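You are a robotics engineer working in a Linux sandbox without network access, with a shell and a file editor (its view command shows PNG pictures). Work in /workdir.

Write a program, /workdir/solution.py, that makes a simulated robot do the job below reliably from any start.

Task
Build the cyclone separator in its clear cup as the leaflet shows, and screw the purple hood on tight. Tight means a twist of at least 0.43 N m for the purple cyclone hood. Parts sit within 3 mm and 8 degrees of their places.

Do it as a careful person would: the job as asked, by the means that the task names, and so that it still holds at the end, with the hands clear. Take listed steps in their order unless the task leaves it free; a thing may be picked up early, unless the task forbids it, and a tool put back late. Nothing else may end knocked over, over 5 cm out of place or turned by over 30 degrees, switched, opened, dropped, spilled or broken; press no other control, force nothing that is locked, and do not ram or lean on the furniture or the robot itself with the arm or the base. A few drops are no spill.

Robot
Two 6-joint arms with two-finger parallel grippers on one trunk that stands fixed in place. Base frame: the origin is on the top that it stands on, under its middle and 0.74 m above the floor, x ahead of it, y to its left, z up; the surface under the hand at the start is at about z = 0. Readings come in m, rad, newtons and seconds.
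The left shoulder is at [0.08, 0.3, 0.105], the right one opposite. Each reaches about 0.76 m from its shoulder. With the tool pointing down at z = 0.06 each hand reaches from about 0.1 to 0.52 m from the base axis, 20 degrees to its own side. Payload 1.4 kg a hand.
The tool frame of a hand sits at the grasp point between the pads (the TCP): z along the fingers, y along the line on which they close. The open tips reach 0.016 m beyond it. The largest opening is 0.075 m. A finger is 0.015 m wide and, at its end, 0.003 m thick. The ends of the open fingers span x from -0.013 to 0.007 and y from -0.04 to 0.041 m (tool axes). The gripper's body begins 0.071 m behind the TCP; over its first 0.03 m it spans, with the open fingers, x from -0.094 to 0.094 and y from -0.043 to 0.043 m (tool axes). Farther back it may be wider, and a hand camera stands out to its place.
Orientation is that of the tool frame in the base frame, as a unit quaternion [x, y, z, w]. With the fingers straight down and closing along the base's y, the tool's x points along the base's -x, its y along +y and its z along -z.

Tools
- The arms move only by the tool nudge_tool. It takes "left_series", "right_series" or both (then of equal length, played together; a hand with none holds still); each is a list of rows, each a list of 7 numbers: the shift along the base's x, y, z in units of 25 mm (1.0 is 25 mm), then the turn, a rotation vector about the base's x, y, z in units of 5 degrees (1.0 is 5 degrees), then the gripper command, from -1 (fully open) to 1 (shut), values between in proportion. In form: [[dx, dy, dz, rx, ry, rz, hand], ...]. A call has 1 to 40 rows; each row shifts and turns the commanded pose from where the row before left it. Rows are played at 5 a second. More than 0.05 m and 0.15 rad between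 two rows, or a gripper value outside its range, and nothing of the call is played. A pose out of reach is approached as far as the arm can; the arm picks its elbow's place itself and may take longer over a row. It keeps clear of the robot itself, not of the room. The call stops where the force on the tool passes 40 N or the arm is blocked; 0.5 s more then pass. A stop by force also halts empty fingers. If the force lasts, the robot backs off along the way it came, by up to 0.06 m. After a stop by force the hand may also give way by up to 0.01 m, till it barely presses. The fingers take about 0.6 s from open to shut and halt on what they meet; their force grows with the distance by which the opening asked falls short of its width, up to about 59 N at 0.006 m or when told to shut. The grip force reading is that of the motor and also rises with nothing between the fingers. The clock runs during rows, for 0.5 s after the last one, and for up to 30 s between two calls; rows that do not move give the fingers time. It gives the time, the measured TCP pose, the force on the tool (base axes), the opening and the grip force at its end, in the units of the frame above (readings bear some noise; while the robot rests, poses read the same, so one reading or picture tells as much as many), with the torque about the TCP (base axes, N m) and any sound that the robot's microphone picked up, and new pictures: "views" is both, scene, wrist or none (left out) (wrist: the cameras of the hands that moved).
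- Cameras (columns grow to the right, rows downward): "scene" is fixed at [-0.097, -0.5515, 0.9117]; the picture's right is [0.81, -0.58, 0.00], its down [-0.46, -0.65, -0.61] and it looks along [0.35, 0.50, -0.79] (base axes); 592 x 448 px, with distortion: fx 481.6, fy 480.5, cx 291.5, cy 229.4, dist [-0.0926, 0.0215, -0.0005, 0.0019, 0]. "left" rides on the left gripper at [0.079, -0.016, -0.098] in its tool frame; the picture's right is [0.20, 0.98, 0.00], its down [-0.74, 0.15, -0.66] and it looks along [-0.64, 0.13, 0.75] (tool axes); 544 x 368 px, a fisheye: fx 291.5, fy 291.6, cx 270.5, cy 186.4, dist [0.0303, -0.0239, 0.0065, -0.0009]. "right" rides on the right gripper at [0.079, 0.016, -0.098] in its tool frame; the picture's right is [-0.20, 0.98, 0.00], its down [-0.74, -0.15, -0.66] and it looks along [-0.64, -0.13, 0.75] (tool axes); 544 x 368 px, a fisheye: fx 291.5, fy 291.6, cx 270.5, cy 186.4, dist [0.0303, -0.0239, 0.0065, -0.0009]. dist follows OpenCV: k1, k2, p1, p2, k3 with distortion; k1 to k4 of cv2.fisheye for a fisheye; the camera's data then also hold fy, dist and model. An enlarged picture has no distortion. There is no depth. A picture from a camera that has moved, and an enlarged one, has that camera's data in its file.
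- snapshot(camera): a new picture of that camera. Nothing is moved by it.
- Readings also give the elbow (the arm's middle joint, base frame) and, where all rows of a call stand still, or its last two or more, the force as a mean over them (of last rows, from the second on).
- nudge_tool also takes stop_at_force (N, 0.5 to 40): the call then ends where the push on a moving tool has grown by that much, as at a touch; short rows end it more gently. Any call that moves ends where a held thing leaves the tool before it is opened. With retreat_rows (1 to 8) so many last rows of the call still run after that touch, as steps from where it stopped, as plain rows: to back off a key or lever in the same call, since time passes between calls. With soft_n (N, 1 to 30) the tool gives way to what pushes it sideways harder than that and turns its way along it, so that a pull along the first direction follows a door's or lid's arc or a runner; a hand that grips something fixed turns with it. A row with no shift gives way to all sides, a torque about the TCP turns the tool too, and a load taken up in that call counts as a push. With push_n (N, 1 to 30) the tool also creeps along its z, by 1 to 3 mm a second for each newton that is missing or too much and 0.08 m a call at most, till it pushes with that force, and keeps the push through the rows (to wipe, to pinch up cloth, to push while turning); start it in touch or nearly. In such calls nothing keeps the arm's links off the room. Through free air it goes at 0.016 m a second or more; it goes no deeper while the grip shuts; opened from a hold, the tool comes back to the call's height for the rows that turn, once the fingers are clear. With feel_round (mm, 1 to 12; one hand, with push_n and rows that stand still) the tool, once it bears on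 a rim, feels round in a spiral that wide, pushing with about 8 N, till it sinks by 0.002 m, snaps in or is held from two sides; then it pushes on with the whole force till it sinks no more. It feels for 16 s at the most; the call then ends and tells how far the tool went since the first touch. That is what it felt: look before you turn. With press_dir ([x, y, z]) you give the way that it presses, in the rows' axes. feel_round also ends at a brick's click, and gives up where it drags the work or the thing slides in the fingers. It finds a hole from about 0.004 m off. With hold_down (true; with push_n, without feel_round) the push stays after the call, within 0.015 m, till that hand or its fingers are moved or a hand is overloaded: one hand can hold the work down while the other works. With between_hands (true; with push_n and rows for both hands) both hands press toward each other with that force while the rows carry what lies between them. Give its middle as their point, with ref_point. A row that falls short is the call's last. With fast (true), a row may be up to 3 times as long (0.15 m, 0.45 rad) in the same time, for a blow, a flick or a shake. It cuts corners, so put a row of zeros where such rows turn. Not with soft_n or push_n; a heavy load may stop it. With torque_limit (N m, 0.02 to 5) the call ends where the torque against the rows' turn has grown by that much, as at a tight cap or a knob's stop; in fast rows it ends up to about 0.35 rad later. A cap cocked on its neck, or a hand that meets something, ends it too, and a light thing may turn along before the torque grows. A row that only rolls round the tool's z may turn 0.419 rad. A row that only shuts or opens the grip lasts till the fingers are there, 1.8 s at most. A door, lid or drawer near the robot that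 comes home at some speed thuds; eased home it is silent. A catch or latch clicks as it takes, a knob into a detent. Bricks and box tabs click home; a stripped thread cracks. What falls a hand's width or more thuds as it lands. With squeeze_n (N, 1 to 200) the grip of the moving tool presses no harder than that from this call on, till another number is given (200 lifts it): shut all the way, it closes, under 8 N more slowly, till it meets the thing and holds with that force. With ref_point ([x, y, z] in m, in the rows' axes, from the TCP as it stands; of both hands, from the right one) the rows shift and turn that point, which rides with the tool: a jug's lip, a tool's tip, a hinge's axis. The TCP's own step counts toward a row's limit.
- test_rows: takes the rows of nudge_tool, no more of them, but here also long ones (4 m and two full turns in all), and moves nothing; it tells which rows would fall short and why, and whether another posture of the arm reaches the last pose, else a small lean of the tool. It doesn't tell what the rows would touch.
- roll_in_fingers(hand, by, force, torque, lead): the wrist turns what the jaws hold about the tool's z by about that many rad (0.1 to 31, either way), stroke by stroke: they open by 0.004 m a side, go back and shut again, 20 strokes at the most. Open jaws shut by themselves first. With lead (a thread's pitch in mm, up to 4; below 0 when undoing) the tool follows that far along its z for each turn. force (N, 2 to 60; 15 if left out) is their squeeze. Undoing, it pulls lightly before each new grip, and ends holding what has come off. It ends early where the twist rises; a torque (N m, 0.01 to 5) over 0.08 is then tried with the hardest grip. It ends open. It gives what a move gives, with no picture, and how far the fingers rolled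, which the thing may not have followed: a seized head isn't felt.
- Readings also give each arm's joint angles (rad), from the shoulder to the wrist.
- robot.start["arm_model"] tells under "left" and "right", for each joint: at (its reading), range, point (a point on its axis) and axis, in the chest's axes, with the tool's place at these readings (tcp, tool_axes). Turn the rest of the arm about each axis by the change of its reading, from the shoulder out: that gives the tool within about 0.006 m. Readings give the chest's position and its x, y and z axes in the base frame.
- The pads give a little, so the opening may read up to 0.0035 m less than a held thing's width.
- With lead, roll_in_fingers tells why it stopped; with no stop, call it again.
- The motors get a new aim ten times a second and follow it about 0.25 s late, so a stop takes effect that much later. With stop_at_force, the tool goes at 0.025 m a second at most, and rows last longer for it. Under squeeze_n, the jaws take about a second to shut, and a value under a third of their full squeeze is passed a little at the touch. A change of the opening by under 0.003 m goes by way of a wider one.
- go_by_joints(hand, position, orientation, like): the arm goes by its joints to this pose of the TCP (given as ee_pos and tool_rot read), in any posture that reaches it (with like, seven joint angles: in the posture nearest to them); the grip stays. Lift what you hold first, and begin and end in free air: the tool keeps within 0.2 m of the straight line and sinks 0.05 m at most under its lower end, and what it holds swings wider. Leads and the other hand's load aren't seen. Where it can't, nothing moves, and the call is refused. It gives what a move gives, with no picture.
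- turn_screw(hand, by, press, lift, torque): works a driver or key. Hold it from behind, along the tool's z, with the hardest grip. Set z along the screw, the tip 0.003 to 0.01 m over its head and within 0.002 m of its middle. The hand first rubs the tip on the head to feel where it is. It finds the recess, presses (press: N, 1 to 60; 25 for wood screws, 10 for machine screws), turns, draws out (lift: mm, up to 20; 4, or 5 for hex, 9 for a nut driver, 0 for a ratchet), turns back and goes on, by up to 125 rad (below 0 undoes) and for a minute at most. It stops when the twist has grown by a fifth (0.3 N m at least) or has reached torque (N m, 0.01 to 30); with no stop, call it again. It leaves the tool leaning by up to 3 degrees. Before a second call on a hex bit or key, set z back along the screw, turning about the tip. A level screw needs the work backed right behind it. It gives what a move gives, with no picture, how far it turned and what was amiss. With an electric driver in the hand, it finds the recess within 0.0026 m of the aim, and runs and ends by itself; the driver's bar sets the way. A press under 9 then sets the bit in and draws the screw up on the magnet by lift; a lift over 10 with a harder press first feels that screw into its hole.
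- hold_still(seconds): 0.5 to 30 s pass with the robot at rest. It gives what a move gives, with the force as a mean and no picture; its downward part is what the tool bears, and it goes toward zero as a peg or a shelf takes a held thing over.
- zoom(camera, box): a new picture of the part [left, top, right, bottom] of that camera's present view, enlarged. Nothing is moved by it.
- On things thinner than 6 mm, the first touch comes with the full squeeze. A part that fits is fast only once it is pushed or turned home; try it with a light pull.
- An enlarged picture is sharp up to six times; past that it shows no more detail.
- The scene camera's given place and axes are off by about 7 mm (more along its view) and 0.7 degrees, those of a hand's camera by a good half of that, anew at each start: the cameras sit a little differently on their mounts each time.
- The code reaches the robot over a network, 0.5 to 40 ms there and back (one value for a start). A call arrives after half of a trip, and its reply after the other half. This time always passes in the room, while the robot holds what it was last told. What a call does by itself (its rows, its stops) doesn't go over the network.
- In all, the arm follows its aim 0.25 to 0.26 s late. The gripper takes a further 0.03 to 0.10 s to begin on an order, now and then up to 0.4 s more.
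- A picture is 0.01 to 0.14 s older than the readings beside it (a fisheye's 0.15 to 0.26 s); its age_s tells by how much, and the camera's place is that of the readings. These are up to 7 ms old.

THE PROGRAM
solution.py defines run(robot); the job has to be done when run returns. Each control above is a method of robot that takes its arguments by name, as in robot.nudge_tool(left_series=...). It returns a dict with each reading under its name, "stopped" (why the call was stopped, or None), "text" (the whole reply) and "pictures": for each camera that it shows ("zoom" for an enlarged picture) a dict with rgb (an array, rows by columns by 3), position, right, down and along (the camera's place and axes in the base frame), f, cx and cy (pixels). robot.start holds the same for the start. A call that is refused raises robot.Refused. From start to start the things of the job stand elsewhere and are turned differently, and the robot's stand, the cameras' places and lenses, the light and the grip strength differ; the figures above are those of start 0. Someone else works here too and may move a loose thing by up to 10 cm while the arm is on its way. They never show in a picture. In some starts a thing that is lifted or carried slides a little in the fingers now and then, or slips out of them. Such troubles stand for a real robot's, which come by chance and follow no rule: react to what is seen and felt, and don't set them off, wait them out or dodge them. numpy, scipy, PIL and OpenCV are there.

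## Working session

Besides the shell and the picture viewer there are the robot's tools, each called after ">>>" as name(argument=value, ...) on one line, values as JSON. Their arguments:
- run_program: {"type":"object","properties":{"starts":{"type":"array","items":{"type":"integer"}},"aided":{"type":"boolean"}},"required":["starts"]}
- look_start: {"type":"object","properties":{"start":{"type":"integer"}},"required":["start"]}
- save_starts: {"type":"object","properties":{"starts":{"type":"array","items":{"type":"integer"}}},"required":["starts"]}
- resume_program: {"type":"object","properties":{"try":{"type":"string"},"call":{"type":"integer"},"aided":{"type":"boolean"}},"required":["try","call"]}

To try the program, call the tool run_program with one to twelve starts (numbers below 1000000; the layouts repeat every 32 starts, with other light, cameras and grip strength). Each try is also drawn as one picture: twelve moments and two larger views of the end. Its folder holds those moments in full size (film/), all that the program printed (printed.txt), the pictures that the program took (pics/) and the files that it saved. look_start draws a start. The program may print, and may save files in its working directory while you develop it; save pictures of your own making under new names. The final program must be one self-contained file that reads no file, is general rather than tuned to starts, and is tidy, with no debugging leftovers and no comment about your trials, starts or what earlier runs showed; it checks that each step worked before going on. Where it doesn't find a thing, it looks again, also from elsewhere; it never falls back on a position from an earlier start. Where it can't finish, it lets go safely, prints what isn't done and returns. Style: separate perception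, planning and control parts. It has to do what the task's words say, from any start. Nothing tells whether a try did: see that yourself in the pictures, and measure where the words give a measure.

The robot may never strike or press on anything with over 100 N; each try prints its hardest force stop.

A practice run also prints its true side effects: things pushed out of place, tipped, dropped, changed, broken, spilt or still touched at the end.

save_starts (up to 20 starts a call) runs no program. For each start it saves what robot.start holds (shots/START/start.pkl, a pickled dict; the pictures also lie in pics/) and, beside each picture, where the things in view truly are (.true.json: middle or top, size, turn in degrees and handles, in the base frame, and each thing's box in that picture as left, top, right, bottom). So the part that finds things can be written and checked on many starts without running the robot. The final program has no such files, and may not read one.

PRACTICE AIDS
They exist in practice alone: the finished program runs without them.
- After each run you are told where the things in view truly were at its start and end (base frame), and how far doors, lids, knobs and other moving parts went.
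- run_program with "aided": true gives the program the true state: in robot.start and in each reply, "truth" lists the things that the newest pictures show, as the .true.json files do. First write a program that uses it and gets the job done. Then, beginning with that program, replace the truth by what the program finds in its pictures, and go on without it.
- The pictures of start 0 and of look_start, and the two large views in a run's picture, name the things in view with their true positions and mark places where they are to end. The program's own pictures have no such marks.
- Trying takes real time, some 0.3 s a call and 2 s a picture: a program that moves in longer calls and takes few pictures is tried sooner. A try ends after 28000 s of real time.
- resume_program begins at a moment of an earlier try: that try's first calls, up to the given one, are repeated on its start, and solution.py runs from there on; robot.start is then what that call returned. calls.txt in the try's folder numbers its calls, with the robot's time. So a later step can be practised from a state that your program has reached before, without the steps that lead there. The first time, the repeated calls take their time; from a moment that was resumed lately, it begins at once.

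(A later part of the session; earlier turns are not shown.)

```bash
cd /workdir; cat src/a_geometry.py src/c1_views.py
```

```text
"""Builds the cyclone separator in its cup and screws the hood on.

The file has five parts: geometry (poses, kinematics, the parts' shapes),
perception (finding things in pictures, calibrating the arms), planning
(grasps and collision-free paths), control (moves, grips, screwing) and the
job that ties them together. Units are metres and radians; poses are 4x4
matrices in the base frame, and most helpers also take stacks of them.
"""
import itertools
from collections import Counter
from contextlib import suppress
from dataclasses import dataclass, field, replace
from functools import cached_property

import cv2
import numpy as np
from scipy.optimize import linear_sum_assignment
from scipy.spatial.transform import Rotation

MM = 0.001
DEG = np.pi / 180
SIX_WAYS = np.vstack([np.eye(3), -np.eye(3)])


class Trouble(Exception):
    """A step did not work; it may be tried again."""


class OutOfReach(Trouble):
    """The arm cannot take a posture, so the step has to be tried in another way."""


# =============================================================================
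# Geometry: poses
# =============================================================================

def shift(x=0.0, y=0.0, z=0.0):
    x, y, z = np.broadcast_arrays(x, y, z)
    pose = np.zeros(x.shape + (4, 4)) + np.eye(4)
    pose[..., 0, 3], pose[..., 1, 3], pose[..., 2, 3] = x, y, z
    return pose


def turn(axis, angle):
    i, j = (axis + 1) % 3, (axis + 2) % 3
    pose = np.zeros(np.shape(angle) + (4, 4)) + np.eye(4)
    pose[..., i, i] = pose[..., j, j] = np.cos(angle)
    pose[..., j, i] = np.sin(angle)
    pose[..., i, j] = -np.sin(angle)
    return pose


def rx(angle):
    return turn(0, angle)


def ry(angle):
    return turn(1, angle)


def rz(angle):
    return turn(2, angle)


inv = np.linalg.inv
norm = np.linalg.norm


def place(pose):
    return pose[..., :3, 3]


def apply(pose, points):
    """The points (n x 3) carried by each pose."""
    return points @ pose[..., :3, :3].swapaxes(-1, -2) + pose[..., None, :3, 3]


def frame(axes, origin):
    """The pose with these three axes (made square) and this origin."""
    u, _, vt = np.linalg.svd(np.array(axes, float).T)
    pose = shift(*origin)
    pose[:3, :3] = u @ vt
    return pose


def twist(step, centre):
    """Shift by step[:3] and turn by the rotation vector step[3:] about centre."""
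    step = np.asarray(step, float)
    rotation = Rotation.from_rotvec(step[..., 3:].reshape(-1, 3)).as_matrix()
    pose = np.zeros(step.shape[:-1] + (4, 4)) + np.eye(4)
    pose[..., :3, :3] = rotation.reshape(step.shape[:-1] + (3, 3))
    pose[..., :3, 3] = centre + step[..., :3] - pose[..., :3, :3] @ centre
    return pose


def gap(to, start):
    """The shift and rotation vector that lead from one pose to another."""
    rotation = to[..., :3, :3] @ start[..., :3, :3].swapaxes(-1, -2)
    vector = Rotation.from_matrix(rotation.reshape(-1, 3, 3)).as_rotvec()
    return np.concatenate([place(to) - place(start),
                           vector.reshape(rotation.shape[:-1])], -1)


def line(start, end, count=8):
    """Poses evenly spaced on the straight way, both ends included."""
    steps = np.linspace(0, 1, count)[:, None] * gap(end, start)
    return twist(steps, place(start)) @ start


def tilt(pose):
    return np.arccos(np.clip(pose[..., 2, 2], -1, 1))


def heading(pose):
    return np.arctan2(pose[1, 0] - pose[0, 1], pose[0, 0] + pose[1, 1])


def levelled(pose, height=0.0):
    return shift(*place(pose)[:2], height) @ rz(heading(pose))


def wrap(angle, period=2 * np.pi):
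    return (angle + period / 2) % period - period / 2


def grid(*axes):
    """All combinations of the values, as one flat array for each axis."""
    return [values.ravel() for values in np.meshgrid(*axes, indexing="ij")]


def span(limit, step):
    count = round(limit / step)
    return np.arange(-count, count + 1) * step


# =============================================================================
# Geometry: the arms
# =============================================================================

SIDE = {"left": 1.0, "right": -1.0}
BASE = np.array([0.06, 0.30, 0.105])
SHOULDER, UPPER_ARM, FOREARM, WRIST, CRANK = 0.02, 0.264, 0.2523, 0.074, 0.2402
FLANGE_TO_TCP = shift(0.044, 0, 0.1663)
JOINT_LOW = np.array([-2.58, -1.535, 0.035, -1.5359, 0.035, -2.059])
JOINT_HIGH = np.array([3.019, 2.059, 3.054, 1.5359, 3.1067, 2.059])
SAG = np.array([(0, 0.4, 0, 0, 0, 0), (0, 0.25, 0.2, 0, 0, 0), (0, 0.07, 0.07, 0.65, 0, 0)]) * DEG
FULL_OPENING = 0.075
DOWN = np.diag([-1.0, 1.0, -1.0, 1.0])


def pointing(yaw, pitch, roll=0.0):
    """The tool facing along yaw, its fingers pitched outward from straight down."""
    return rz(yaw) @ ry(-pitch) @ rx(roll) @ DOWN


def link_poses(side, joints):
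    """Poses of the upper arm, the forearm, the wrist link and the tool."""
    q = np.moveaxis(joints, -1, 0)
    upper = shift(*BASE * (1, side, 1)) @ rz(-side * q[0]) @ shift(SHOULDER) @ ry(q[1])
    fore = upper @ shift(z=UPPER_ARM) @ ry(q[2] - CRANK)
    wrist = fore @ shift(z=FOREARM) @ ry(q[3] + CRANK)
    flange = wrist @ shift(z=WRIST) @ rx(-side * (q[4] - np.pi / 2)) @ rz(-side * q[5])
    return upper, fore, wrist, flange @ FLANGE_TO_TCP


def forward(side, joints):
    return link_poses(side, joints)[3]


def backward(side, tool):
    """The joint angles for tool poses; NaN where they are too far away."""
    x, y, z = np.moveaxis(place(tool @ inv(FLANGE_TO_TCP)) - BASE * (1, side, 1), -1, 0)
    azimuth = np.arctan2(y, x)
    local = rz(-azimuth) @ tool
    sway = -np.arcsin(np.clip(local[..., 1, 2], -1, 1))
    slope = np.arctan2(local[..., 0, 2], local[..., 2, 2]) % (2 * np.pi)
    rest = rx(-sway) @ ry(-slope) @ local
    roll = np.arctan2(rest[..., 1, 0], rest[..., 0, 0])
    out = np.hypot(x, y) - SHOULDER - WRIST * np.sin(slope)
    up = z - WRIST * np.cos(slope)
    cosine = (out ** 2 + up ** 2 - UPPER_ARM ** 2 - FOREARM ** 2) / (2 * UPPER_ARM * FOREARM)
    bend = np.arccos(np.where(np.abs(cosine) < 1, cosine, np.nan))
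    lean = np.arctan2(out, up) - np.arctan2(FOREARM * np.sin(bend),
                                            UPPER_ARM + FOREARM * np.cos(bend))
    return np.stack([-side * azimuth, lean, bend + CRANK, slope - lean - bend - CRANK,
                     np.pi / 2 - side * sway, -side * roll], -1)


def joint_room(joints):
    """The least distance to a joint limit; negative where there is no solution."""
    room = np.minimum(joints - JOINT_LOW, JOINT_HIGH - joints).min(-1)
    return np.nan_to_num(room, nan=-1.0)


def sag(joints):
    """How far the three lifting joints give under the arm's own weight."""
    levers = np.sin(np.cumsum(joints[..., 1:4], -1) - (0, CRANK, 0))
    return levers @ SAG


class ArmModel:
    """Where the tool and the hand camera truly are for given joint readings.

    The 18 errors are six joint offsets, a twist of the arm's base and a twist
    of the camera on its mount.
    """

    def __init__(self, side, mount, errors=np.zeros(18)):
        self.side, self.nominal_mount, self.errors = side, mount, errors
        self.foot = BASE * (1, side, 0)
        self.base = twist(errors[6:12], self.foot)
        self.mount = twist(errors[12:], place(mount)) @ mount

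    def changed(self, step):
        return ArmModel(self.side, self.nominal_mount, self.errors + step)

    def links(self, joints):
        true = joints + self.errors[:6] + sag(joints)
        return [self.base @ pose for pose in link_poses(self.side, true)]

    def tool(self, joints):
        return self.links(joints)[3]

    def camera(self, joints):
        return self.tool(joints) @ self.mount

    def solve(self, tool):
        joints = backward(self.side, inv(self.base) @ tool) - self.errors[:6]
        return joints - sag(joints)


# =============================================================================
# Perception: pictures
# =============================================================================

# Log red/green, log blue/green and log brightness against the table: means, then spreads.
COLOURS = {
    "table": ((0, 0, 0), (0.04, 0.04, 0.45)),
    "grey": ((0.11, -0.05, -0.4), (0.05, 0.06, 0.6)),
    "black": ((0.11, -0.04, -1.2), (0.08, 0.08, 0.45)),
    "charcoal": ((0.16, -0.06, -0.65), (0.06, 0.06, 0.35)),
    "white": ((0.19, -0.13, 0.5), (0.07, 0.07, 0.25)),
    "wood": ((0.39, -0.46, -0.05), (0.08, 0.1, 0.4)),
    "yellow": ((0.4, -1.25, -0.4), (0.12, 0.3, 0.7)),
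    "orange": ((0.87, -0.8, -0.3), (0.18, 0.3, 0.5)),
    "blue": ((-0.33, 0.41, -0.35), (0.13, 0.13, 0.4)),
    "purple": ((0.53, 0.57, -0.6), (0.17, 0.2, 0.5)),
}


def tints(rgb):
    red, green, blue = np.moveaxis(np.log(rgb + 6), -1, 0)
    return np.stack([red - green, blue - green, (red + green + blue) / 3], -1)


class Lens:
    """Maps points in a camera's own frame to pixels."""

    def __init__(self, picture):
        self.height, self.width = picture["rgb"].shape[:2]
        self.focal = np.array([picture["f"], picture.get("fy", picture["f"])])
        self.centre = np.array([picture["cx"], picture["cy"]])
        self.model, self.dist = picture.get("model"), picture.get("dist")

    def pixels(self, points):
        flat, depth = points[..., :2], points[..., 2:]
        if self.model == "fisheye":
            r = norm(flat, axis=-1, keepdims=True) + 1e-12
            angle = np.minimum(np.arctan2(r, depth), 1.6)
            flat = flat / r * angle * np.polyval([*self.dist[::-1], 1], angle ** 2)
        else:
            flat = flat / np.maximum(depth, 1e-4)
            if self.model:
                k1, k2, p1, p2, k3 = self.dist
                x, y = flat[..., :1], flat[..., 1:]
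                r2 = x * x + y * y
                flat = (flat * (np.polyval([k3, k2, k1, 1], r2) + 2 * p1 * y + 2 * p2 * x)
                        + r2 * (p2, p1))
        return flat * self.focal + self.centre

    def inside(self, pixels, border=3):
        return ((pixels > border) & (pixels < np.subtract((self.width, self.height), border + 1))
                ).all(-1)

    def box_round(self, points, least):
        """A square box inside the picture that holds as many of the points as it can."""
        size = np.array([self.width, self.height])
        pixels = np.clip(self.pixels(points), 0, size)
        low, high = pixels.min(0), pixels.max(0)
        half = np.clip((high - low).max() / 2 + 4, least / 2, size.min() / 2)
        middle = np.clip((low + high) / 2, half, size - half)
        return [int(value) for value in (*(middle - half), *(middle + half))]


def reported_pose(picture):
    return frame([picture["right"], picture["down"], picture["along"]], picture["position"])


class View:
    """A picture, its camera's pose, and which of its pixels the robot covers."""

    def __init__(self, picture, pose, covers):
        self.picture, self.lens, self.pose = picture, Lens(picture), pose
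        self.covered = np.zeros(picture["rgb"].shape[:2], np.uint8)
        self.table_tint, self.likenesses, self.edges = None, {}, {}
        for balls in covers:
            self.cover(balls)

    def cover(self, balls):
        centres = apply(inv(self.pose), balls[:, :3])
        ahead = centres[:, 2] > balls[:, 3] + 0.01
        if ahead.any():
            sphere = np.vstack([circle(1.08, 8), circle(0.75, 4, 0.75), circle(0.75, 4, -0.75)])
            outline = self.lens.pixels(centres[ahead, None] + balls[ahead, 3:, None] * sphere)
            hull = cv2.convexHull(np.clip(outline, -9000, 9000).reshape(-1, 2).astype(np.int32))
            cv2.fillConvexPoly(self.covered, hull, 1)
            cv2.polylines(self.covered, [hull], True, 1, 5)

    def project(self, points):
        return self.lens.pixels((points - place(self.pose)) @ self.pose[:3, :3])

    def scale(self, point):
        """Pixels to the metre at that point."""
        return self.lens.focal[0] / norm(point - place(self.pose), axis=-1)

    def index(self, pixels):
        rounded = np.clip(pixels + 0.5, 0, (self.lens.width - 1, self.lens.height - 1)).astype(int)
        return rounded[..., 1], rounded[..., 0]

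    def shows(self, points):
        pixels = self.project(points)
        return self.lens.inside(pixels) & (self.covered[self.index(pixels)] == 0)

    def unhidden(self, points, things):
        """Which of the points (n x 3) are in view with none of the things before them."""
        seen, eye = self.shows(points), place(self.pose)
        rays = points - eye
        for thing in things:
            shape, middle = thing.kind.shape, thing.middle - eye
            along = np.clip(rays @ middle / (rays * rays).sum(1), 0, 1)
            near = seen & (norm(rays * along[:, None] - middle, axis=1) < shape.size)
            if near.any():
                local = apply(inv(thing.pose), np.vstack([eye, points[near]]))
                seen[near] = ~shape.hides(local[1:], local[0])
        return seen

    @cached_property
    def smooth(self):
        return cv2.GaussianBlur(self.picture["rgb"].astype(np.float32), (0, 0), 0.7)

    def measure_table(self, points):
        """The table's tint, taken as that of the bluer among these points; None if few show."""
        points = points[self.shows(points)]
        if len(points) < 100:
            return None
        found = tints(self.smooth[self.index(self.project(points))])
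        low, high = np.percentile(found[:, 0], (10, 35))
        return np.median(found[(found[:, 0] >= low) & (found[:, 0] <= high)], 0)

    def likeness(self, colour, points):
        """How much the picture has that colour at the points, and which of them it shows."""
        if colour not in self.likenesses:
            seen = tints(self.smooth[::2, ::2]) - self.table_tint
            like, table = (np.exp(-0.5 * (((seen - mean) / spread) ** 2).sum(-1))
                           for mean, spread in (COLOURS[colour], COLOURS["table"]))
            self.likenesses[colour] = (like / (like + table + 0.04)).astype(np.float16)
        pixels = self.project(points)
        rows, columns = self.index(pixels)
        shown = self.lens.inside(pixels) & (self.covered[rows, columns] == 0)
        return self.likenesses[colour][rows // 2, columns // 2] * shown, shown

    def coarseness(self, point):
        """By how much the picture is shrunk for a first search round that point."""
        return int(np.clip(round(self.scale(point) / 1300), 2, 6))

    def edge_maps(self, shrink):
        """For twelve directions, how much of an edge lies near each pixel of the shrunk picture."""
        if shrink not in self.edges:
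            image = cv2.GaussianBlur(self.smooth, (0, 0), 0.4 * shrink)
            dx, dy = (cv2.Sobel(image, cv2.CV_32F, i, 1 - i) * shrink / 8 for i in (1, 0))
            xx, xy, yy, level = (
                cv2.resize(values.sum(2), None, None, 1 / shrink, 1 / shrink, cv2.INTER_AREA)
                for values in (dx * dx, dx * dy, dy * dy, image / 3))
            strength = (xx + yy) / (level + 40) ** 2
            strength /= strength + 0.08 ** 2
            angle = np.arctan2(2 * xy, xx - yy) / 2
            maps = []
            for direction in np.arange(12, dtype=np.float32) * np.pi / 12:
                near = cv2.GaussianBlur(strength * np.cos(angle - direction) ** 12, (0, 0), 0.9)
                maps.append(1.5 * (near - 0.7 * cv2.blur(near, (15, 15))))
            self.edges[shrink] = np.array(maps, np.float16)
        return self.edges[shrink]

    def edge_score(self, pixels, normals, shrink):
        """How well each set of pixels lies on edges that run across the normals."""
        direction = np.round(np.arctan2(normals[:, 1], normals[:, 0]) / (np.pi / 12)).astype(int)
        rows, columns = self.index(pixels)
        usable = self.lens.inside(pixels) & (self.covered[rows, columns] == 0)
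        maps = self.edge_maps(shrink)
        values = maps[direction % 12, np.minimum(rows // shrink, maps.shape[1] - 1),
                      np.minimum(columns // shrink, maps.shape[2] - 1)]
        return (values * usable).sum(-1, dtype=float)

    def edges_across(self, pixels, normals, width):
        """Offsets along each normal of the four strongest edges, and their strengths."""
        offsets = np.arange(-width - 2, width + 3.0)
        spots = pixels[:, None] + normals[:, None] * offsets[:, None]
        sideways = normals[:, None, ::-1] * (1.2, -1.2)
        colours = sum(cv2.remap(self.smooth, (spots + k * sideways).astype(np.float32), None,
                                cv2.INTER_CUBIC, borderMode=cv2.BORDER_REPLICATE)
                      for k in (-1, 0, 1)) / 3
        slope = norm(colours[:, 2:] - colours[:, :-2], axis=2)
        before, here, after = slope[:, :-2], slope[:, 1:-1], slope[:, 2:]
        exact = offsets[2:-2] + (before - after) / 2 / np.minimum(before - 2 * here + after, -1e-6)
        contrast = here / (colours[:, 2:-2].mean(2) + 40)
        peak = (here > before) & (here >= after) & (contrast > 0.025)
        strength = peak * contrast ** 2 / (contrast ** 2 + 0.08 ** 2)
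        best = np.argsort(-strength, axis=1)[:, :4]
        return np.take_along_axis(exact, best, 1), np.take_along_axis(strength, best, 1)


# =============================================================================
# Perception: laying the shapes' edges on those in the pictures
# =============================================================================

class Outline:
    """The edge points of some things that one view should show."""

    def __init__(self, view, things, others):
        points, directions = [], []
        for thing in things:
            eye = place(inv(thing.pose) @ view.pose)
            step = min(5 / view.scale(thing.middle), thing.kind.shape.size / 6)
            local, along = thing.kind.shape.edges(eye, max(step, thing.kind.shape.size / 40))
            points.append(apply(thing.pose, local))
            directions.append(along @ thing.pose[:3, :3].T)
        points, directions = np.vstack(points), np.vstack(directions)
        seen = view.unhidden(points, [*things, *others])
        self.view, self.points = view, points[seen]
        self.pixels = view.project(self.points)
        tangents = view.project(self.points + 1e-4 * directions[seen]) - self.pixels
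        self.normals = tangents[:, ::-1] * (-1, 1) / (norm(tangents, axis=1, keepdims=True) + 1e-12)

    def search(self, width):
        self.offsets, self.strengths = self.view.edges_across(self.pixels, self.normals, width)

    def compare(self, motion, centre, spread):
        """For each moved point: its distance to an edge, a weight, and a Jacobian row."""
        points = apply(motion, self.points)
        moved = ((self.view.project(points + 1e-5 * np.eye(4, 3, -1)[:, None]) - self.pixels)
                 * self.normals).sum(-1)
        misses = self.offsets - moved[0][:, None]
        weights = self.strengths * np.exp(-0.5 * (misses / spread) ** 2)
        total = weights.sum(1) + 1e-12
        sure = np.minimum(1, 1.5 * (weights * self.strengths).sum(1) / total)
        slopes = (moved[1:] - moved[0]).T / 1e-5
        return ((weights * misses).sum(1) / total, sure * total / (total + 0.15),
                np.c_[slopes, np.cross(points - centre, slopes)])


@dataclass
class Fit:
    pose: np.ndarray            # where the first of the things turned out to be
    motion: np.ndarray          # what moves them all there
    support: float = 0.0        # the share of their edges that was found
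    count: int = 0              # how many edge points were in view
    information: np.ndarray = field(default_factory=lambda: np.zeros((6, 6)))

    @property
    def worth(self):
        return self.support * self.count / (self.count + 20)


def outlines(views, things, others, motion):
    moved = [thing.at(motion @ thing.pose) for thing in things]
    found = (Outline(view, moved, others) for view in views)
    return [outline for outline in found if len(outline.points) >= 8]


def refine(views, things, others, centre, doubt, motion):
    """Improves a motion of the things; doubt is the covariance of a twist round centre."""
    trust, anchor, first = inv(doubt), shift(*centre), things[0]
    shrink = max(view.coarseness(first.middle) for view in views)
    spin = np.r_[0, 0, 0, (motion @ first.pose)[:3, 2]]
    no_spin = np.outer(spin, spin) * (0 if first.kind.period else 1e10)     # for round things
    for width in sorted({3 * shrink, 6, 3}, reverse=True):
        seen, start = outlines(views, things, others, motion), motion
        if not seen:
            return Fit(first.pose, np.eye(4))
        for outline in seen:
            outline.search(width)
        for spread in np.geomspace(width / 2, max(width / 5, 0.7), 4):
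            pivot = place(motion @ anchor)
            rows = [outline.compare(motion @ inv(start), pivot, spread) for outline in seen]
            misses, weights, jacobian = map(np.concatenate, zip(*rows))
            weighted = jacobian.T * weights / spread ** 2 / max(1, weights.sum() / 60)
            information = weighted @ jacobian
            pull = weighted @ misses - trust @ gap(motion @ anchor, anchor)
            motion = twist(np.linalg.solve(information + trust + no_spin, pull), pivot) @ motion
    pose = motion @ first.pose
    if not first.kind.period:
        pose = pose @ rz(-heading(inv(first.pose) @ pose))
    return Fit(pose, motion, weights.mean(), len(weights), information)


def promising(views, things, others, motions, count):
    """The few distinct motions that put most edges of the things on edges in the views."""
    seen = outlines(views, things, others, np.eye(4))
    if not seen:
        return
    scores, total = np.zeros(len(motions)), sum(len(outline.points) for outline in seen)
    for outline in seen:
        view, step = outline.view, 1 + total * len(motions) // 800000
        shrink = view.coarseness(things[0].middle)
        pixels = view.project(apply(motions, outline.points[::step]))
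        scores += step * view.edge_score(pixels, outline.normals[::step], shrink) / (total + 20)
    probe = view.project(apply(motions, outline.points[::len(outline.points) // 8]))
    for _ in range(count):
        best = scores.argmax()
        if np.isfinite(scores[best]):
            yield scores[best], motions[best]
        scores[norm(probe - probe[best], axis=2).max(1) < 3 * shrink] = -np.inf


def align(views, options, others, doubt, trials, centre=None, tries=2, kept=0):
    """Finds which option (a list of things) matches the views best, and how it must move.

    The trials are twists to start from; they and the doubt are about the centre,
    or about the middle of an option's first thing.
    """
    starts = []
    for things in options:
        pivot = things[0].middle if centre is None else centre
        starts += [(score, things, pivot, motion) for score, motion
                   in promising(views, things, others, twist(trials, pivot), tries)]
    starts.sort(key=lambda start: -start[0])
    best = Fit(options[0][0].pose, np.eye(4))
    for _, things, pivot, motion in starts[:kept or tries]:
        fit = refine(views, things, others, pivot, doubt, motion)
        if fit.worth > 0.7 * best.worth:
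            again = refine(views, things, others, pivot, doubt, fit.motion)
            best = max(best, fit, again, key=lambda fit: fit.worth)
    return best


def doubts(*sigmas, axes=np.eye(4)):
    """The covariance of a twist from six spreads (mm, degrees) along the given axes."""
    root = np.kron(np.eye(2), axes[:3, :3]) * np.array(sigmas) * np.repeat([MM, DEG], 3)
    return root @ root.T


def trial_twists(x=(0,), y=(0,), z=(0,), about_x=(0,), about_y=(0,), about_z=(0,), axes=np.eye(4)):
    """All combinations of shifts (mm) and turns (degrees) along the given axes."""
    steps = np.c_[tuple(grid(x, y, z, about_x, about_y, about_z))] * np.repeat([MM, DEG], 3)
    return (steps.reshape(-1, 3) @ axes[:3, :3].T).reshape(-1, 6)
```

```bash
cd /workdir; cat src/c2_finding.py
```

```text
# =============================================================================
# Perception: finding and measuring things
# =============================================================================

SURE = 0.55     # the edge support from which a fit is believed
DETAIL = 600    # pixels to the metre that a view needs for a thing to be found in it
SCENE_CAMERA_DOUBT = doubts(15, 15, 15, 0.8, 0.8, 0.8)
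HAND_CAMERA_DOUBT = doubts(30, 30, 30, 6, 6, 6)


def table_points(centre, half_x, half_y, step):
    x, y = grid(centre[0] + span(half_x, step), centre[1] + span(half_y, step))
    return np.c_[x, y, np.zeros(len(x))]


def colour_share(views, thing, others):
    """How much of its colour the views show on the thing, and how much of it they show."""
    points = apply(thing.pose, thing.kind.dabs)
    like, shown = 0.0, 0.0
    for view in views:
        seen = view.unhidden(points, others)
        like += (view.likeness(thing.kind.colour, points)[0] * seen).mean(dtype=float)
        shown += seen.mean()
    return like / (shown + 0.2), shown


def colour_peaks(views, visible, kind, places, points):
    """The places round which the points have the kind's colour, best first.

    For each view, visible tells which of the places it is to be asked about.
    """
    like, shown = np.zeros((2, len(places)))
    for view, near in zip(views, visible):
        values, seen = view.likeness(kind.colour, places[near, None] + points)
        like[near] += values.mean(1, dtype=float)
        shown[near] += seen.mean(1)
    share = like / (shown + 0.2)
    while len(share) and share.max() > 0.2:
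        best = places[share.argmax()]
        yield best
        share[norm(places - best, axis=1) < max(0.35 * kind.shape.size, 0.018)] = 0


def peaks_on_table(views, kind, region, taken, lying):
    """Where in the region (centre, half sizes) a thing of the kind may stand or lie."""
    radius = kind.shape.radius
    places = table_points(*region, np.clip(kind.shape.size / 7, 0.005, 0.02))
    for thing in taken:
        places = places[thing.distance(places + (0, 0, 0.008)) > 0.6 * radius]
    visible = [view.lens.inside(view.project(places), -40) for view in views]
    return colour_peaks(views, visible, kind, places,
                        dabs((radius / MM / 2, radius / MM)) if lying else kind.dabs)


def perches(kind, centre, others):
    """Places near the centre where the middle of a fallen part may have come to rest."""
    step = np.clip(kind.shape.size / 5, 0.007, 0.012)
    places = np.vstack([table_points(centre, 0.14, 0.14, step) + (0, 0, z)
                        for z in np.arange(0.01, 0.2, step)])
    away = np.min([places[:, 2], *(thing.distance(places) for thing in others)], 0)
    return places[(away > -0.004) & (away < 0.9 * kind.shape.size)]


def peaks_on_perches(views, kind, places, others):
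    """The places that have a colour which none of the known things accounts for."""
    radius, middle = kind.shape.radius, kind.shape.middle
    alike, visible = [thing for thing in others if thing.kind is kind], []
    for view in views:
        rays = places - place(view.pose)
        beyond = places + 0.15 * rays / norm(rays, axis=1, keepdims=True)
        visible.append(view.unhidden(places + middle / 2, others) & view.unhidden(beyond, alike))
    points = 0.6 * radius * SIX_WAYS if kind.lying else kind.dabs - middle
    return colour_peaks(views, visible, kind, places, points)


def resting_poses(kind, spot, lying):
    """The ways that a thing may rest on the table at the spot."""
    if lying:
        slope, foot = kind.lying
        middle = kind.shape.middle[2]
        return (shift(*spot) @ rz(np.arange(0, 360, 15) * DEG)
                @ shift(-middle * np.sin(slope * DEG), 0, foot * MM) @ ry(slope * DEG))
    yaws = span(np.pi / 2 if kind is STAND else 30 * DEG, 15 * DEG) if kind.period else [0]
    return shift(*spot) @ rz(yaws)


def tumbled_poses(kind, middle):
    """The ways that a fallen part may be turned; flat ones are taken to keep their top up."""
    step, steepest = (15 * DEG, np.pi) if kind.lying else (9 * DEG, 45 * DEG)
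    spins = span(22.5 * DEG, 20 * DEG) if kind.period else [0]
    turns = [rz(yaw) @ ry(slope) @ rz(spin - yaw)
             for slope in np.arange(0, steepest + DEG, step) for spin in spins
             for yaw in np.arange(0, 2 * np.pi, step / (np.sin(slope) + 1e-3))]
    return shift(*middle) @ np.array(turns) @ shift(*-kind.shape.middle)


def best_views(views, thing, others, count=3):
    """The views that show most of the thing, and largest."""
    points = apply(thing.pose, thing.kind.dabs)
    views = [view for view in views if view.scale(thing.middle) > DETAIL]
    worth = [view.unhidden(points, others).mean() ** 2 * min(view.scale(thing.middle), 1500)
             for view in views]
    return [views[i] for i in np.argsort(worth)[::-1][:count] if worth[i] > 0.3 * max(worth)]


def credibility(view, kind, fit, others):
    """From 0 to 1, how well both the edges and the colour bear a fit out."""
    share = colour_share([view], Thing(kind, fit.pose), others)[0]
    return fit.support * min(1, 0.4 + share) * fit.count / (fit.count + 6)


def fit_on_table(views, kind, spot, others, lying):
    """The resting pose near the spot that matches best, and how well (0 to 1)."""
    options = [[Thing(kind, pose)] for pose in resting_poses(kind, spot, lying)]
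    reach = np.clip(kind.shape.size / MM * 0.3, 16 if lying else 12, 45)
    shifts = span(reach, max(2, reach / 10))
    turns = span(5, 2.5 if kind.shape.size > 0.08 else 5) if kind.period else (0,)
    best = (0.0, None)
    for view in best_views(views, options[0][0], others):
        fit = align([view], options, others, doubts(30, 30, 1, 0.3, 0.3, 15),
                    trial_twists(shifts, shifts, about_z=turns), tries=3)
        score = credibility(view, kind, fit, others)
        best = max(best, (score, fit.pose), key=lambda pair: pair[0])
        if not 0.3 < score < SURE + 0.1:
            break
    return best


def apart(a, b):
    return norm(a.middle - b.middle)


def collide(a, b):
    """Whether two things overlap too much for both to be there."""
    return (a.distance(b.middle[None])[0] < 0.004 * (a.kind is b.kind) - 0.002
            or b.distance(a.middle[None])[0] < -0.002
            or min(a.distance(b.hull).min(), b.distance(a.hull).min()) < -0.009)


def find(views, kind, count, region, others, least):
    """Up to so many things of the kind on the table, none of them where the others are."""
    found, doubtful = [], []

    def accept(thing):
        if len(found) < count and not any(
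                collide(thing, other) or (other.kind is kind and apart(thing, other) < 0.03)
                for other in others + found):
            found.append(thing)

    for lying in (False, True) if kind.lying else (False,):
        peaks = peaks_on_table(views, kind, region, others + found, lying)
        for spot in itertools.islice(peaks, 2 * count + (3 if lying else 10)):
            if len(found) == count:
                return found
            score, pose = fit_on_table(views, kind, spot, others + found, lying)
            if score > SURE + 0.1:
                accept(Thing(kind, pose))
            elif score > least:
                doubtful.append((score, Thing(kind, pose)))
    for _, thing in sorted(doubtful, key=lambda pair: -pair[0]):
        accept(thing)
    return found


def find_fallen(view, kind, middle, others):
    """The part near that place in a close view, however it is turned; None if there is none."""
    options = [[Thing(kind, pose)] for pose in tumbled_poses(kind, middle)]
    shifts = span(16, 2)
    trials = trial_twists(shifts, shifts, span(15, 15), axes=view.pose)
    fit = align([view], options, others, doubts(15, 15, 15, 15, 15, 15), trials, tries=1, kept=10)
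    thing = Thing(kind, fit.pose)
    free = not any(collide(thing, other) for other in others) and thing.hull[:, 2].min() > -0.008
    return thing if free and credibility(view, kind, fit, others) > SURE else None


def has_left(views, thing, others):
    """Whether the views show the thing's place, and the thing is not there."""
    share, shown = colour_share(views, thing, others)
    return shown > 0.6 and share < 0.2


def measure_loose(view, thing, others):
    """Where a loose part appears in a close view; a long one may be the other way round."""
    level = tilt(thing.pose) < 45 * DEG
    turns = span(9, 3) if thing.kind.period or not level else (0,)
    shifts = span(14, 1)
    poses = [thing.pose]
    if thing.kind.lying:
        poses.append(thing.pose @ twist((0, 0, 0, 0, np.pi, 0), thing.kind.shape.middle))
    fits = [align([view], [[thing.at(pose)]], others, doubts(15, 15, 3.5, 0.8, 0.8, 10),
                  trial_twists(shifts, shifts, span(6, 3), about_z=turns), tries=4)
            for pose in poses]
    return max(fits, key=lambda fit: fit.support + 0.02 * (fit is fits[0])
               + 0.03 * (tilt(fit.pose) < 45 * DEG))


def likelier(near, far):
    """The fit near the expected pose, unless the far one is clearly better."""
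    return far if far.support > near.support + 0.04 else near


def measure_held(view, thing, others, tool):
    """Where a part in the fingers appears; it may have slid and swung between the pads."""
    options = [[thing.at(twist(np.r_[0, 0, 0, tool[:3, 1] * swing], place(tool)) @ thing.pose)]
               for swing in span(16, 8) * DEG]
    trials = trial_twists(span(8, 1), span(3, 1), span(9, 1.5), about_y=span(3, 3), axes=tool)
    near = align([view], [[thing]], others, doubts(3, 2, 3, 2, 3, 2, axes=tool), trials,
                 place(tool))
    if near.support > SURE + 0.1:
        return near
    return likelier(near, align([view], options, others, doubts(8, 4, 8, 4, 6, 4, axes=tool),
                                trials, place(tool), tries=4))


def measure_seated(view, thing, others):
    """Where a part that has been let go appears; it may sit high or askew."""
    near = trial_twists(span(3, 1), span(3, 1), span(1.5, 1.5))
    far = trial_twists(span(5, 1), span(5, 1), (-1.5, 0, 1.5, 3, 5, 7), span(4, 4), span(4, 4))
    return likelier(align([view], [[thing]], others, doubts(2, 2, 2, 2, 2, 3), near),
                    align([view], [[thing]], others, doubts(4, 4, 4, 3, 3, 4), far, tries=3))


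def measure_assembly(view, fixed, others):
    """How far from its believed place the assembly appears in a hand camera's view."""
    shifts = span(6, 0.75)
    fit = align([view], [fixed], others, doubts(2, 2, 2, 0.35, 0.35, 0.35),
                trial_twists(shifts, shifts, span(3, 1.5), axes=view.pose), place(view.pose))
    return fit if fit.support > SURE - 0.1 and fit.count > 25 else Fit(fixed[0].pose, np.eye(4))


def measure_camera(view, jig, reach, doubt):
    """The true pose of a camera whose aim is within reach (degrees) of what is thought."""
    turns = span(reach, max(reach / 20, 0.05))
    trials = trial_twists(z=span(2 * reach, 2 * reach), about_x=turns, about_y=turns,
                          about_z=span(0.6 * reach, 0.2 * reach), axes=view.pose)
    fit = align([view], [[jig]], [], doubt, trials, place(view.pose), 3)
    return inv(fit.motion) @ view.pose, fit


def measure_tcp(views, mount):
    """Where the grasp point lies in a hand camera's frame, from views of the open fingers."""
    views = [View(view.picture, mount, []) for view in views]
    shifts = span(10, 1)
    fit = align(views, [[Thing(OPEN_FINGERS, np.eye(4))]], [], doubts(5, 5, 5, 0.5, 0.5, 0.5),
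                trial_twists(shifts, shifts, span(10, 2)), place(mount))
    return place(inv(mount) @ fit.motion) if fit.support > SURE else None


# =============================================================================
# Perception: calibrating an arm
# =============================================================================

ERROR_SPREAD = np.r_[np.array([0.8, 0.8, 0.8, 3.5, 2, 3]) * DEG, np.array([22, 22, 12]) * MM,
                     np.array([0.5, 0.5, 0.1]) * DEG, [4 * MM] * 3, [0.4 * DEG] * 3]
JOINT_NOISE = np.array([0.14, 0.06, 0.06, 0.1, 0.1, 0.15]) * DEG


def camera_slopes(model, joints):
    """How the camera's pose changes with each of the model's errors."""
    camera = model.camera(joints)
    return np.stack([gap(model.changed(step).camera(joints), camera) / 1e-5
                     for step in 1e-5 * np.eye(18)], -1)


def sighting_noise(slopes):
    loose = slopes[..., :6] * JOINT_NOISE
    return loose @ loose.swapaxes(-1, -2) + doubts(0.5, 0.5, 0.5, 0.1, 0.1, 0.1)


class Calibration:
    """Fits an arm's errors to the poses at which its camera was seen to be."""

    def __init__(self, model):
        self.model = model
        self.covariance = np.diag(ERROR_SPREAD ** 2)
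        self.sightings = []
        self.tcp = None

    @property
    def done(self):
        return len(self.sightings) >= 3

    def add(self, joints, camera, information):
        self.sightings.append((joints, camera, inv(information + inv(HAND_CAMERA_DOUBT))))
        self.solve()

    def solve(self):
        joints, cameras, covariances = map(np.array, zip(*self.sightings))
        for _ in range(5):
            slopes = camera_slopes(self.model, joints)
            misses = gap(cameras, self.model.camera(joints))
            trust = inv(covariances + sighting_noise(slopes))
            oddness = np.einsum("ni,nij,nj->n", misses, trust, misses)
            trust /= np.maximum(1, oddness / max(20, 3 * np.median(oddness)))[:, None, None] ** 2
            information = (np.einsum("nia,nij,njb->ab", slopes, trust, slopes)
                           + np.diag(ERROR_SPREAD ** -2))
            pull = (np.einsum("nia,nij,nj->a", slopes, trust, misses)
                    - self.model.errors / ERROR_SPREAD ** 2)
            if self.tcp is not None:
                now = place(inv(self.model.mount))
                slope = np.array([place(inv(self.model.changed(step).mount)) - now
                                  for step in 1e-5 * np.eye(18)]) / 1e-5
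                information += slope @ slope.T / (0.5 * MM) ** 2
                pull += slope @ (self.tcp - now) / (0.5 * MM) ** 2
            self.covariance = inv(information)
            self.model = self.model.changed(self.covariance @ pull)

    def doubt(self, joints):
        """The expected error of the camera's aim, in degrees."""
        slopes = camera_slopes(self.model, joints)
        spread = np.diag(slopes @ self.covariance @ slopes.T)
        return np.sqrt(spread[:3].sum() / 0.3 ** 2 + spread[3:].sum()) / DEG

    def gain(self, joints):
        """How much a sighting from each posture would tell."""
        slopes = camera_slopes(self.model, joints)
        expected = slopes @ self.covariance @ slopes.swapaxes(-1, -2)
        return np.linalg.slogdet(np.eye(6) + expected @ inv(sighting_noise(slopes)))[1]
```

```bash
cd /workdir; cat src/f_scouting.py
```

```text
# =============================================================================
# The job: what is known of the bench
# =============================================================================

SEARCH_ORDER = [STAND, HOOD, SKIRT, DISC, CONE, DECK, SHROUD, CARTRIDGE, TUBE]
BEFORE_THE_ROBOT = ((0.3, 0.0), 0.2, 0.5)
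CUP_RADIUS = 0.061


def distance_on_table(points, things):
    return np.min([thing.distance(points * (1, 1, 0) + (0, 0, 0.008)) for thing in things], 0)


class Bench:
    """The things that have been found, and the spots where parts may go."""

    def __init__(self):
        self.things, self.jig = [], None
        self.lost = {}          # by kind, the part that went missing last, as it was then
        self.robot_base = np.eye(4)

    @property
    def surroundings(self):
        fixtures = [Thing(MAST, self.robot_base)]
        fixtures += [Thing(ARM_FOOT, self.robot_base @ shift(*BASE * (1, side, 0)))
                     for side in SIDE.values()]
        if self.jig:
            fixtures += [Thing(zone, self.jig.pose) for zone in (LEAFLET_ZONE, NEIGHBOUR_ZONES)]
        return fixtures

    @property
    def known(self):
        return self.things + self.surroundings

    @property
    def obstacles(self):
        return self.known + self.sought

    @property
    def sought(self):
        """The lost parts that have not been found again."""
        return [self.lost[kind] for kind in self.missing() if kind in self.lost]

    @property
    def region(self):
        """The centre and half sizes of the area in which parts may lie."""
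        return (0.3, place(self.jig.pose)[1]), 0.32, 0.46

    @property
    def assembly(self):
        """The jig and the parts that are built in, from the bottom up."""
        return [thing for thing in self.things if thing.fixed]

    @property
    def to_do(self):
        return BUILD_ORDER[len(self.assembly[1:]):]

    def loose(self, kind):
        return [thing for thing in self.things if thing.kind is kind and not thing.fixed]

    def but(self, thing):
        return [other for other in self.things if other is not thing]

    def over_cup(self, thing):
        return norm((thing.middle - place(self.jig.pose))[:2]) < CUP_RADIUS

    def missing(self):
        """How many of each kind have not been found."""
        lacking = {kind: max(1, BUILD_ORDER.count(kind)) - sum(t.kind is kind for t in self.things)
                   for kind in SEARCH_ORDER}
        return {kind: count for kind, count in lacking.items() if count > 0}

    def lose(self, thing):
        self.things, self.lost[thing.kind] = self.but(thing), thing

    def hiding_places(self):
        """Points at which the missing things may be, and how likely each is."""
        table = table_points(*self.region, 0.025) + (0, 0, 0.02)
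        table = table[distance_on_table(table, self.known) > 0.005]
        points, weights = [table], [np.full(len(table), 1 / len(table))]
        top = self.assembly[-1].hull[:, 2].max()
        for last in self.sought:
            near = np.exp(-(norm((table - last.middle)[:, :2], axis=1) / 0.12) ** 2) + 1e-9
            points += [table, circle(HOLE_CIRCLE, 8, top + 0.005) + place(self.jig.pose)]
            weights += [3 * near / near.sum(), np.full(8, 2 if self.over_cup(last) else 0.1)]
        return np.vstack(points), np.concatenate(weights)

    def seats(self, kind):
        """The places in the assembly that are open to a part of this kind."""
        decks = [thing.pose for thing in self.assembly if thing.kind is DECK]
        yaw = heading(decks[0]) if decks else heading(self.jig.pose) + np.pi / 2
        axis = shift(*place(decks[0] if kind is CONE else self.jig.pose)[:2], kind.seat * MM)
        holes = circle(HOLE_CIRCLE, 6) if kind is CONE else np.zeros((1, 3))
        taken = [place(thing.pose) for thing in self.assembly if thing.kind is kind]
        return [Spot(pose, (kind.entry - kind.seat) * MM, (kind.clear - kind.seat) * MM, True,
                     kind.period) for pose in axis @ rz(yaw) @ shift(*holes.T)
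                if all(norm(place(pose) - other) > 0.015 for other in taken)]

    def stopovers(self, thing, pose):
        """Spots near the pose where the part may be put down, to be gripped anew."""
        kind = thing.kind
        points = table_points((0.32, place(self.jig.pose)[1]), 0.2, 0.36, 0.04)
        room = distance_on_table(points, self.but(thing) + self.surroundings)
        points = points[room > kind.shape.size + 0.025]
        points = points[np.argsort(norm(points - place(pose), axis=1))]
        spots = [Spot(shift(*point)) for point in points[::len(points) // 12 + 1]]
        if kind is CONE:
            spots = [Spot(stand.pose @ shift(x * MM, y * MM, 0.010), 0.030, 0.048)
                     for stand in self.loose(STAND) for x, y, _, _ in STAND_HOLES]
            spots = [spot for spot in spots if all(
                norm(place(spot.pose) - place(cone.pose)) > 0.015 for cone in self.loose(CONE))]
        if kind.lying and tilt(pose) > 45 * DEG:
            spots += [Spot(lying) for point in points[:32:8]
                      for lying in resting_poses(kind, point, True)[::3]]
        return spots


# =============================================================================
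# The job: taking pictures
# =============================================================================

class Eyes:
    """Takes pictures, and knows where their cameras were and what the robot covers."""

    def __init__(self, link, arms, bench):
        self.link, self.arms, self.bench = link, arms, bench
        self.first_pictures = link.readings["pictures"]
        self.scene_pose = reported_pose(self.first_pictures["scene"])
        self.table_tints = {}

    def pose(self, camera):
        arm = self.arms.get(camera)
        return arm.model.camera(arm.joints) if arm else self.scene_pose

    def view(self, camera, picture):
        covers = [moved_balls(self.bench.robot_base, balls) for balls in MAST_COVERS]
        for name, arm in self.arms.items():
            margin = 0.008 if name != camera else 0.004 if arm.calibration.tcp is None else 0.0005
            groups = arm_covers(arm.model, arm.joints, arm.width, margin)
            covers += groups[:-1] if name == camera else groups
        view = View(picture, self.pose(camera), covers)
        view.table_tint = self.table_tints.get(camera)
        return view

    def wide(self, camera):
        view = self.view(camera, self.link.call("snapshot", camera=camera)["pictures"][camera])
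        tint = view.measure_table(table_points(*BEFORE_THE_ROBOT, 0.012))
        if tint is not None:
            view.table_tint = self.table_tints[camera] = tint
        return view

    def zoom(self, camera, box):
        return self.view(camera, self.link.call("zoom", camera=camera, box=box)["pictures"]["zoom"])

    def close(self, camera, points):
        """An enlarged view of the points."""
        lens = Lens(self.first_pictures[camera])
        return self.zoom(camera, lens.box_round(apply(inv(self.pose(camera)), points), 75))

    def tiles(self, region):
        """Enlarged views of the scene camera that together show the region."""
        whole = View(self.first_pictures["scene"], self.scene_pose, [])
        points = table_points(*region, 0.02) + (0, 0, 0.025)
        pixels = whole.project(points[whole.shows(points)])
        if not len(pixels):
            return []
        picture = np.array([whole.lens.width, whole.lens.height])
        size = picture * np.clip(whole.scale(points.mean(0)) / 1000, 1 / 6, 1)
        low = np.minimum(pixels.min(0) - 0.05 * size, picture - size).clip(0)
        high = np.minimum(pixels.max(0) - 0.95 * size, picture - size).clip(low)
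        counts = np.ceil((high - low) / (0.9 * size)).astype(int) + 1
        corners = np.c_[tuple(grid(*map(np.linspace, low, high, counts)))]
        return [self.zoom("scene", [int(value) for value in (*corner, *(corner + size))])
                for corner in corners
                if (np.abs(pixels - corner - size / 2) < 0.45 * size).all(1).sum() > 10]

    def scene_past(self, arm, joints):
        """What the scene camera would show with the arm in that posture."""
        return View(self.first_pictures["scene"], self.scene_pose,
                    arm_covers(arm.model, joints, FULL_OPENING, 0))

    def would_show(self, arm, postures, points):
        """Which points the hand camera would show well, from each posture."""
        covers = arm_covers(arm.model, arm.joints, FULL_OPENING, 0.006)[4:-1]
        now = View(self.first_pictures[arm.name], self.pose(arm.name), covers)
        alike = apply(now.pose @ inv(arm.model.camera(postures)), points)
        return (now.shows(alike) & now.lens.inside(now.project(alike), 25)
                & (now.scale(alike) > 1.1 * DETAIL))


# =============================================================================
# The job: finding the things and keeping track of them
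# =============================================================================

class Scout:
    """Looks for things with all three cameras, and checks on them as the work goes on."""

    def __init__(self, arms, bench, eyes, mover):
        self.arms, self.bench, self.eyes, self.mover = arms, bench, eyes, mover

    def survey(self):
        self.find_jig()
        views = self.eyes.tiles(self.bench.region)
        for arm in sorted(self.arms.values(),
                          key=lambda arm: -norm(arm.model.foot - self.bench.jig.middle)):
            views += self.calibrate(arm)
        ready = [arm for arm in self.arms.values() if arm.calibration.done]
        if not ready:
            raise Trouble("no hand camera could make out the jig")
        drift = [place(arm.model.tool(arm.home) - forward(arm.side, arm.home)) for arm in ready]
        self.bench.robot_base = shift(*np.mean(drift, 0)[:2])
        self.search(views)

    def find_jig(self):
        """Finds the jig, from which all places are then counted."""
        points = table_points(*BEFORE_THE_ROBOT, 0.02)
        hidden = {name: np.ones(len(points)) for name in self.arms}
        for _ in range(4):
            for name, arm in self.arms.items():
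                postures = parkings(arm.side)
                covered = np.array([~self.eyes.scene_past(arm, joints).shows(points)
                                    for joints in postures])
                best = (covered @ hidden[name] + 0.01 * hidden[name].sum() * np.arange(4)).argmin()
                hidden[name] *= 1 + 9 * covered[best]
                arm.parking = postures[best]
                self.mover.park(arm)
            self.eyes.wide("scene")
            views = self.eyes.tiles(BEFORE_THE_ROBOT)
            for jig in find(views, JIG, 1, BEFORE_THE_ROBOT, [], SURE - 0.1):
                jig = Thing(JIG, levelled(jig.pose), fixed=True)
                view = self.eyes.close("scene", jig.hull)
                pose, fit = measure_camera(view, jig, 0.5, SCENE_CAMERA_DOUBT)
                if fit.support > SURE - 0.1:
                    self.eyes.scene_pose, self.bench.jig, self.bench.things = pose, jig, [jig]
                    return
        raise Trouble("the jig with the cup was not found")

    def calibrate(self, arm, wanted=6):
        """Sights the jig from several postures; gives the wide views that were taken."""
        jig, calibration = self.bench.jig, arm.calibration
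        postures = lookouts(self.mover.space(arm, high=True), 6000)
        shown = self.eyes.would_show(arm, postures, apply(jig.pose, JIG.dabs)).mean(1)
        postures, shown, views = postures[shown > 0.65], shown[shown > 0.65], []
        for _ in range(min(2 * wanted, len(postures))):
            away = norm(place(arm.model.camera(postures)) - jig.middle, axis=1)
            worth = (calibration.gain(postures) + 8 * shown - 10 * away
                     - 0.5 * np.abs(postures - arm.joints).max(1))
            shown[worth.argmax()] = -np.inf
            try:
                self.mover.travel(arm, postures[worth.argmax()], FULL_OPENING)
            except Trouble:
                continue
            views += self.sight_jig(arm)
            if len(views) == wanted:
                break
        if calibration.done:
            calibration.tcp = measure_tcp(views, arm.model.nominal_mount)
            calibration.solve()
        return views

    def sight_jig(self, arm):
        jig, calibration = self.bench.jig, arm.calibration
        wide = self.eyes.wide(arm.name)
        for doubt in sorted({np.clip(3 * calibration.doubt(arm.joints), 2, 9), 9}):
            pose, fit = measure_camera(wide, jig, doubt, HAND_CAMERA_DOUBT)
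            if fit.support > SURE - 0.1:
                close = self.eyes.close(arm.name, apply(wide.pose @ inv(pose), jig.hull))
                close.pose = pose
                wide.pose, fit = measure_camera(close, jig, 0.5, HAND_CAMERA_DOUBT)
                if fit.support > SURE - 0.05:
                    calibration.add(arm.joints, wide.pose, fit.information)
                    return [wide]
        return []

    def search(self, views, looks=8):
        """Finds the missing things, looking with the hands where the views show nothing."""
        bench, arm, seen = self.bench, None, []
        points, weights = bench.hiding_places()
        for look in range(looks + 1):
            seen += views
            self.find_on_table(views, SURE + 0.07)
            for lost in bench.sought if arm else ():
                self.find_off_table(arm, lost, seen)
            if not bench.missing() or not looks:
                return
            if look < looks:
                for view in views:
                    searched = view.unhidden(points, bench.things) & (view.scale(points) > DETAIL)
                    weights[searched & (points[:, 2] < 0.05)] *= 0.2
                arm, shown = self.look_at(points, weights, seen)
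                weights[shown] *= 0.5
                views = [self.eyes.wide(arm.name)]
        self.find_on_table(seen, SURE - 0.1)

    def find_on_table(self, views, least):
        """Adds the missing things that the views show with at least that credibility."""
        bench = self.bench
        for kind, count in bench.missing().items():
            bench.things += find(views, kind, count, bench.region, bench.known, least)

    def find_off_table(self, arm, lost, views):
        """Looks for a lost part in its seats, and on or against other things."""
        bench, kind = self.bench, lost.kind
        for seat in bench.seats(kind) if kind in bench.to_do[:1] else ():
            if views[-1].shows(place(seat.above(seat.entry))):
                found = self.inspect(arm, Thing(kind, seat.pose), seat)
                if found:
                    return bench.things.append(found)
        places = perches(kind, lost.middle, bench.things)
        for middle in itertools.islice(peaks_on_perches(views, kind, places, bench.things), 3):
            if views[-1].shows(middle):
                view = self.eyes.close(arm.name, middle + (kind.shape.size + 0.015) * SIX_WAYS)
                found = find_fallen(view, kind, middle, bench.things)
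                if found:
                    return bench.things.append(found)

    def look_at(self, points, weights, earlier):
        """Brings a hand camera near the weighted points from a new side; the arm and its points."""
        options = []
        for name in self.mover.spaces():
            arm = self.arms[name]
            postures = lookouts(self.mover.space(arm, high=True))
            shown = self.eyes.would_show(arm, postures, points)
            eyes = place(arm.model.camera(postures))
            rays = eyes[:, None] - points
            worth = (shown * rays[..., 2] / (rays ** 2).sum(-1)) @ weights
            for view in earlier:
                worth *= np.minimum(norm(eyes - place(view.pose), axis=1) / 0.2, 1)
            worth *= 1.5 if arm is self.mover.active else 1
            options += [(worth[i], arm, postures[i], shown[i]) for i in np.argsort(-worth)[:6]]
        for _, arm, posture, shown in sorted(options, key=lambda option: -option[0]):
            with suppress(Trouble):
                self.mover.travel(arm, posture, FULL_OPENING)
                return arm, shown
        raise Trouble("neither hand can look round")

    def follow_moves(self, views):
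        """Finds loose things again that the views no longer show at their places."""
        for thing in self.bench.things:
            others = self.bench.but(thing)
            if not thing.fixed and has_left(views, thing, others):
                for moved in find(views, thing.kind, 1, (thing.middle, 0.12, 0.12),
                                  others + self.bench.surroundings, SURE):
                    thing.pose = moved.pose

    def update(self, kind):
        """Brings the bench up to date before a part of this kind is fetched."""
        views = self.eyes.tiles(self.bench.region)
        self.follow_moves(views)
        if self.bench.missing():
            if self.mover.active:
                views.append(self.eyes.wide(self.mover.active.name))
            urgent = kind in self.bench.missing() and (
                kind in self.bench.lost or not self.bench.loose(kind))
            self.search(views, looks=8 if urgent else 0)

    def confirm(self, arm, thing):
        """Measures a part that the hand is about to grip; Trouble if it has been moved."""
        others, expected = self.bench.but(thing), thing.at(thing.pose)
        self.eyes.wide(arm.name)
        view = self.eyes.close(arm.name, np.vstack([thing.hull + 0.012, thing.hull - 0.012]))
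        fit = measure_loose(view, thing, others)
        if fit.support < SURE or has_left([view], thing.at(fit.pose), others):
            self.bench.lose(thing)
            raise Trouble("it is no longer where it was seen")
        thing.pose = fit.pose
        if max(apart(thing, expected), norm(place(thing.pose - expected.pose))) > 0.012:
            raise Trouble("it has been moved")

    def check_grip(self, arm):
        """Measures how the part sits in the fingers."""
        if not arm.holds(arm.load.thing.kind):
            raise Trouble("it has slipped from the fingers")
        view = self.eyes.close(arm.name, arm.held.hull)
        fit = measure_held(view, arm.held, self.bench.but(arm.load.thing), arm.tool)
        if fit.support > SURE - 0.1:
            arm.load.pose = inv(arm.tool) @ fit.pose

    def apparent(self, arm, spot, part):
        """The spot's pose as the hand camera sees it past the part, and the view that shows it."""
        if not spot.final:
            return spot.pose, self.eyes.close(arm.name, part.hull)
        assembly = self.bench.assembly
        view = self.eyes.close(arm.name, np.vstack([part.hull, *(t.hull for t in assembly[-7:])]))
        loose = [thing for thing in self.bench.but(arm.load and arm.load.thing) if not thing.fixed]
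        target = measure_assembly(view, assembly, [part, *loose]).motion @ spot.pose
        # Where the seat does not centre the part, the arm's own reckoning counts as much.
        return line(spot.pose, target, 3)[1] if part.kind.floats else target, view

    def inspect(self, arm, part, spot):
        """Looks for the part at a spot; gives it as it is found there, fixed if it sits well."""
        kind, others = part.kind, self.bench.things
        target, view = self.apparent(arm, spot, part)
        spin = rz(spin_to(spot.pose, part.pose, spot.period))
        fit = measure_seated(view, part.at(target @ spin), others)
        if credibility(view, kind, fit, others) < SURE - 0.05:
            return None
        found, wanted = Thing(kind, spot.pose @ inv(target) @ fit.pose), part.at(spot.pose @ spin)
        miss, (aside, askew) = found.middle - wanted.middle, (4, 6) if kind is CONE else (3, 3)
        if (spot.final and norm(miss[:2]) < aside * MM and miss[2] < 3.5 * MM
                and tilt(found.pose) < askew * DEG):
            pose = wanted.pose if kind is CONE else levelled(found.pose, place(spot.pose)[2])
            return Thing(kind, pose, fixed=True)
        return found
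```

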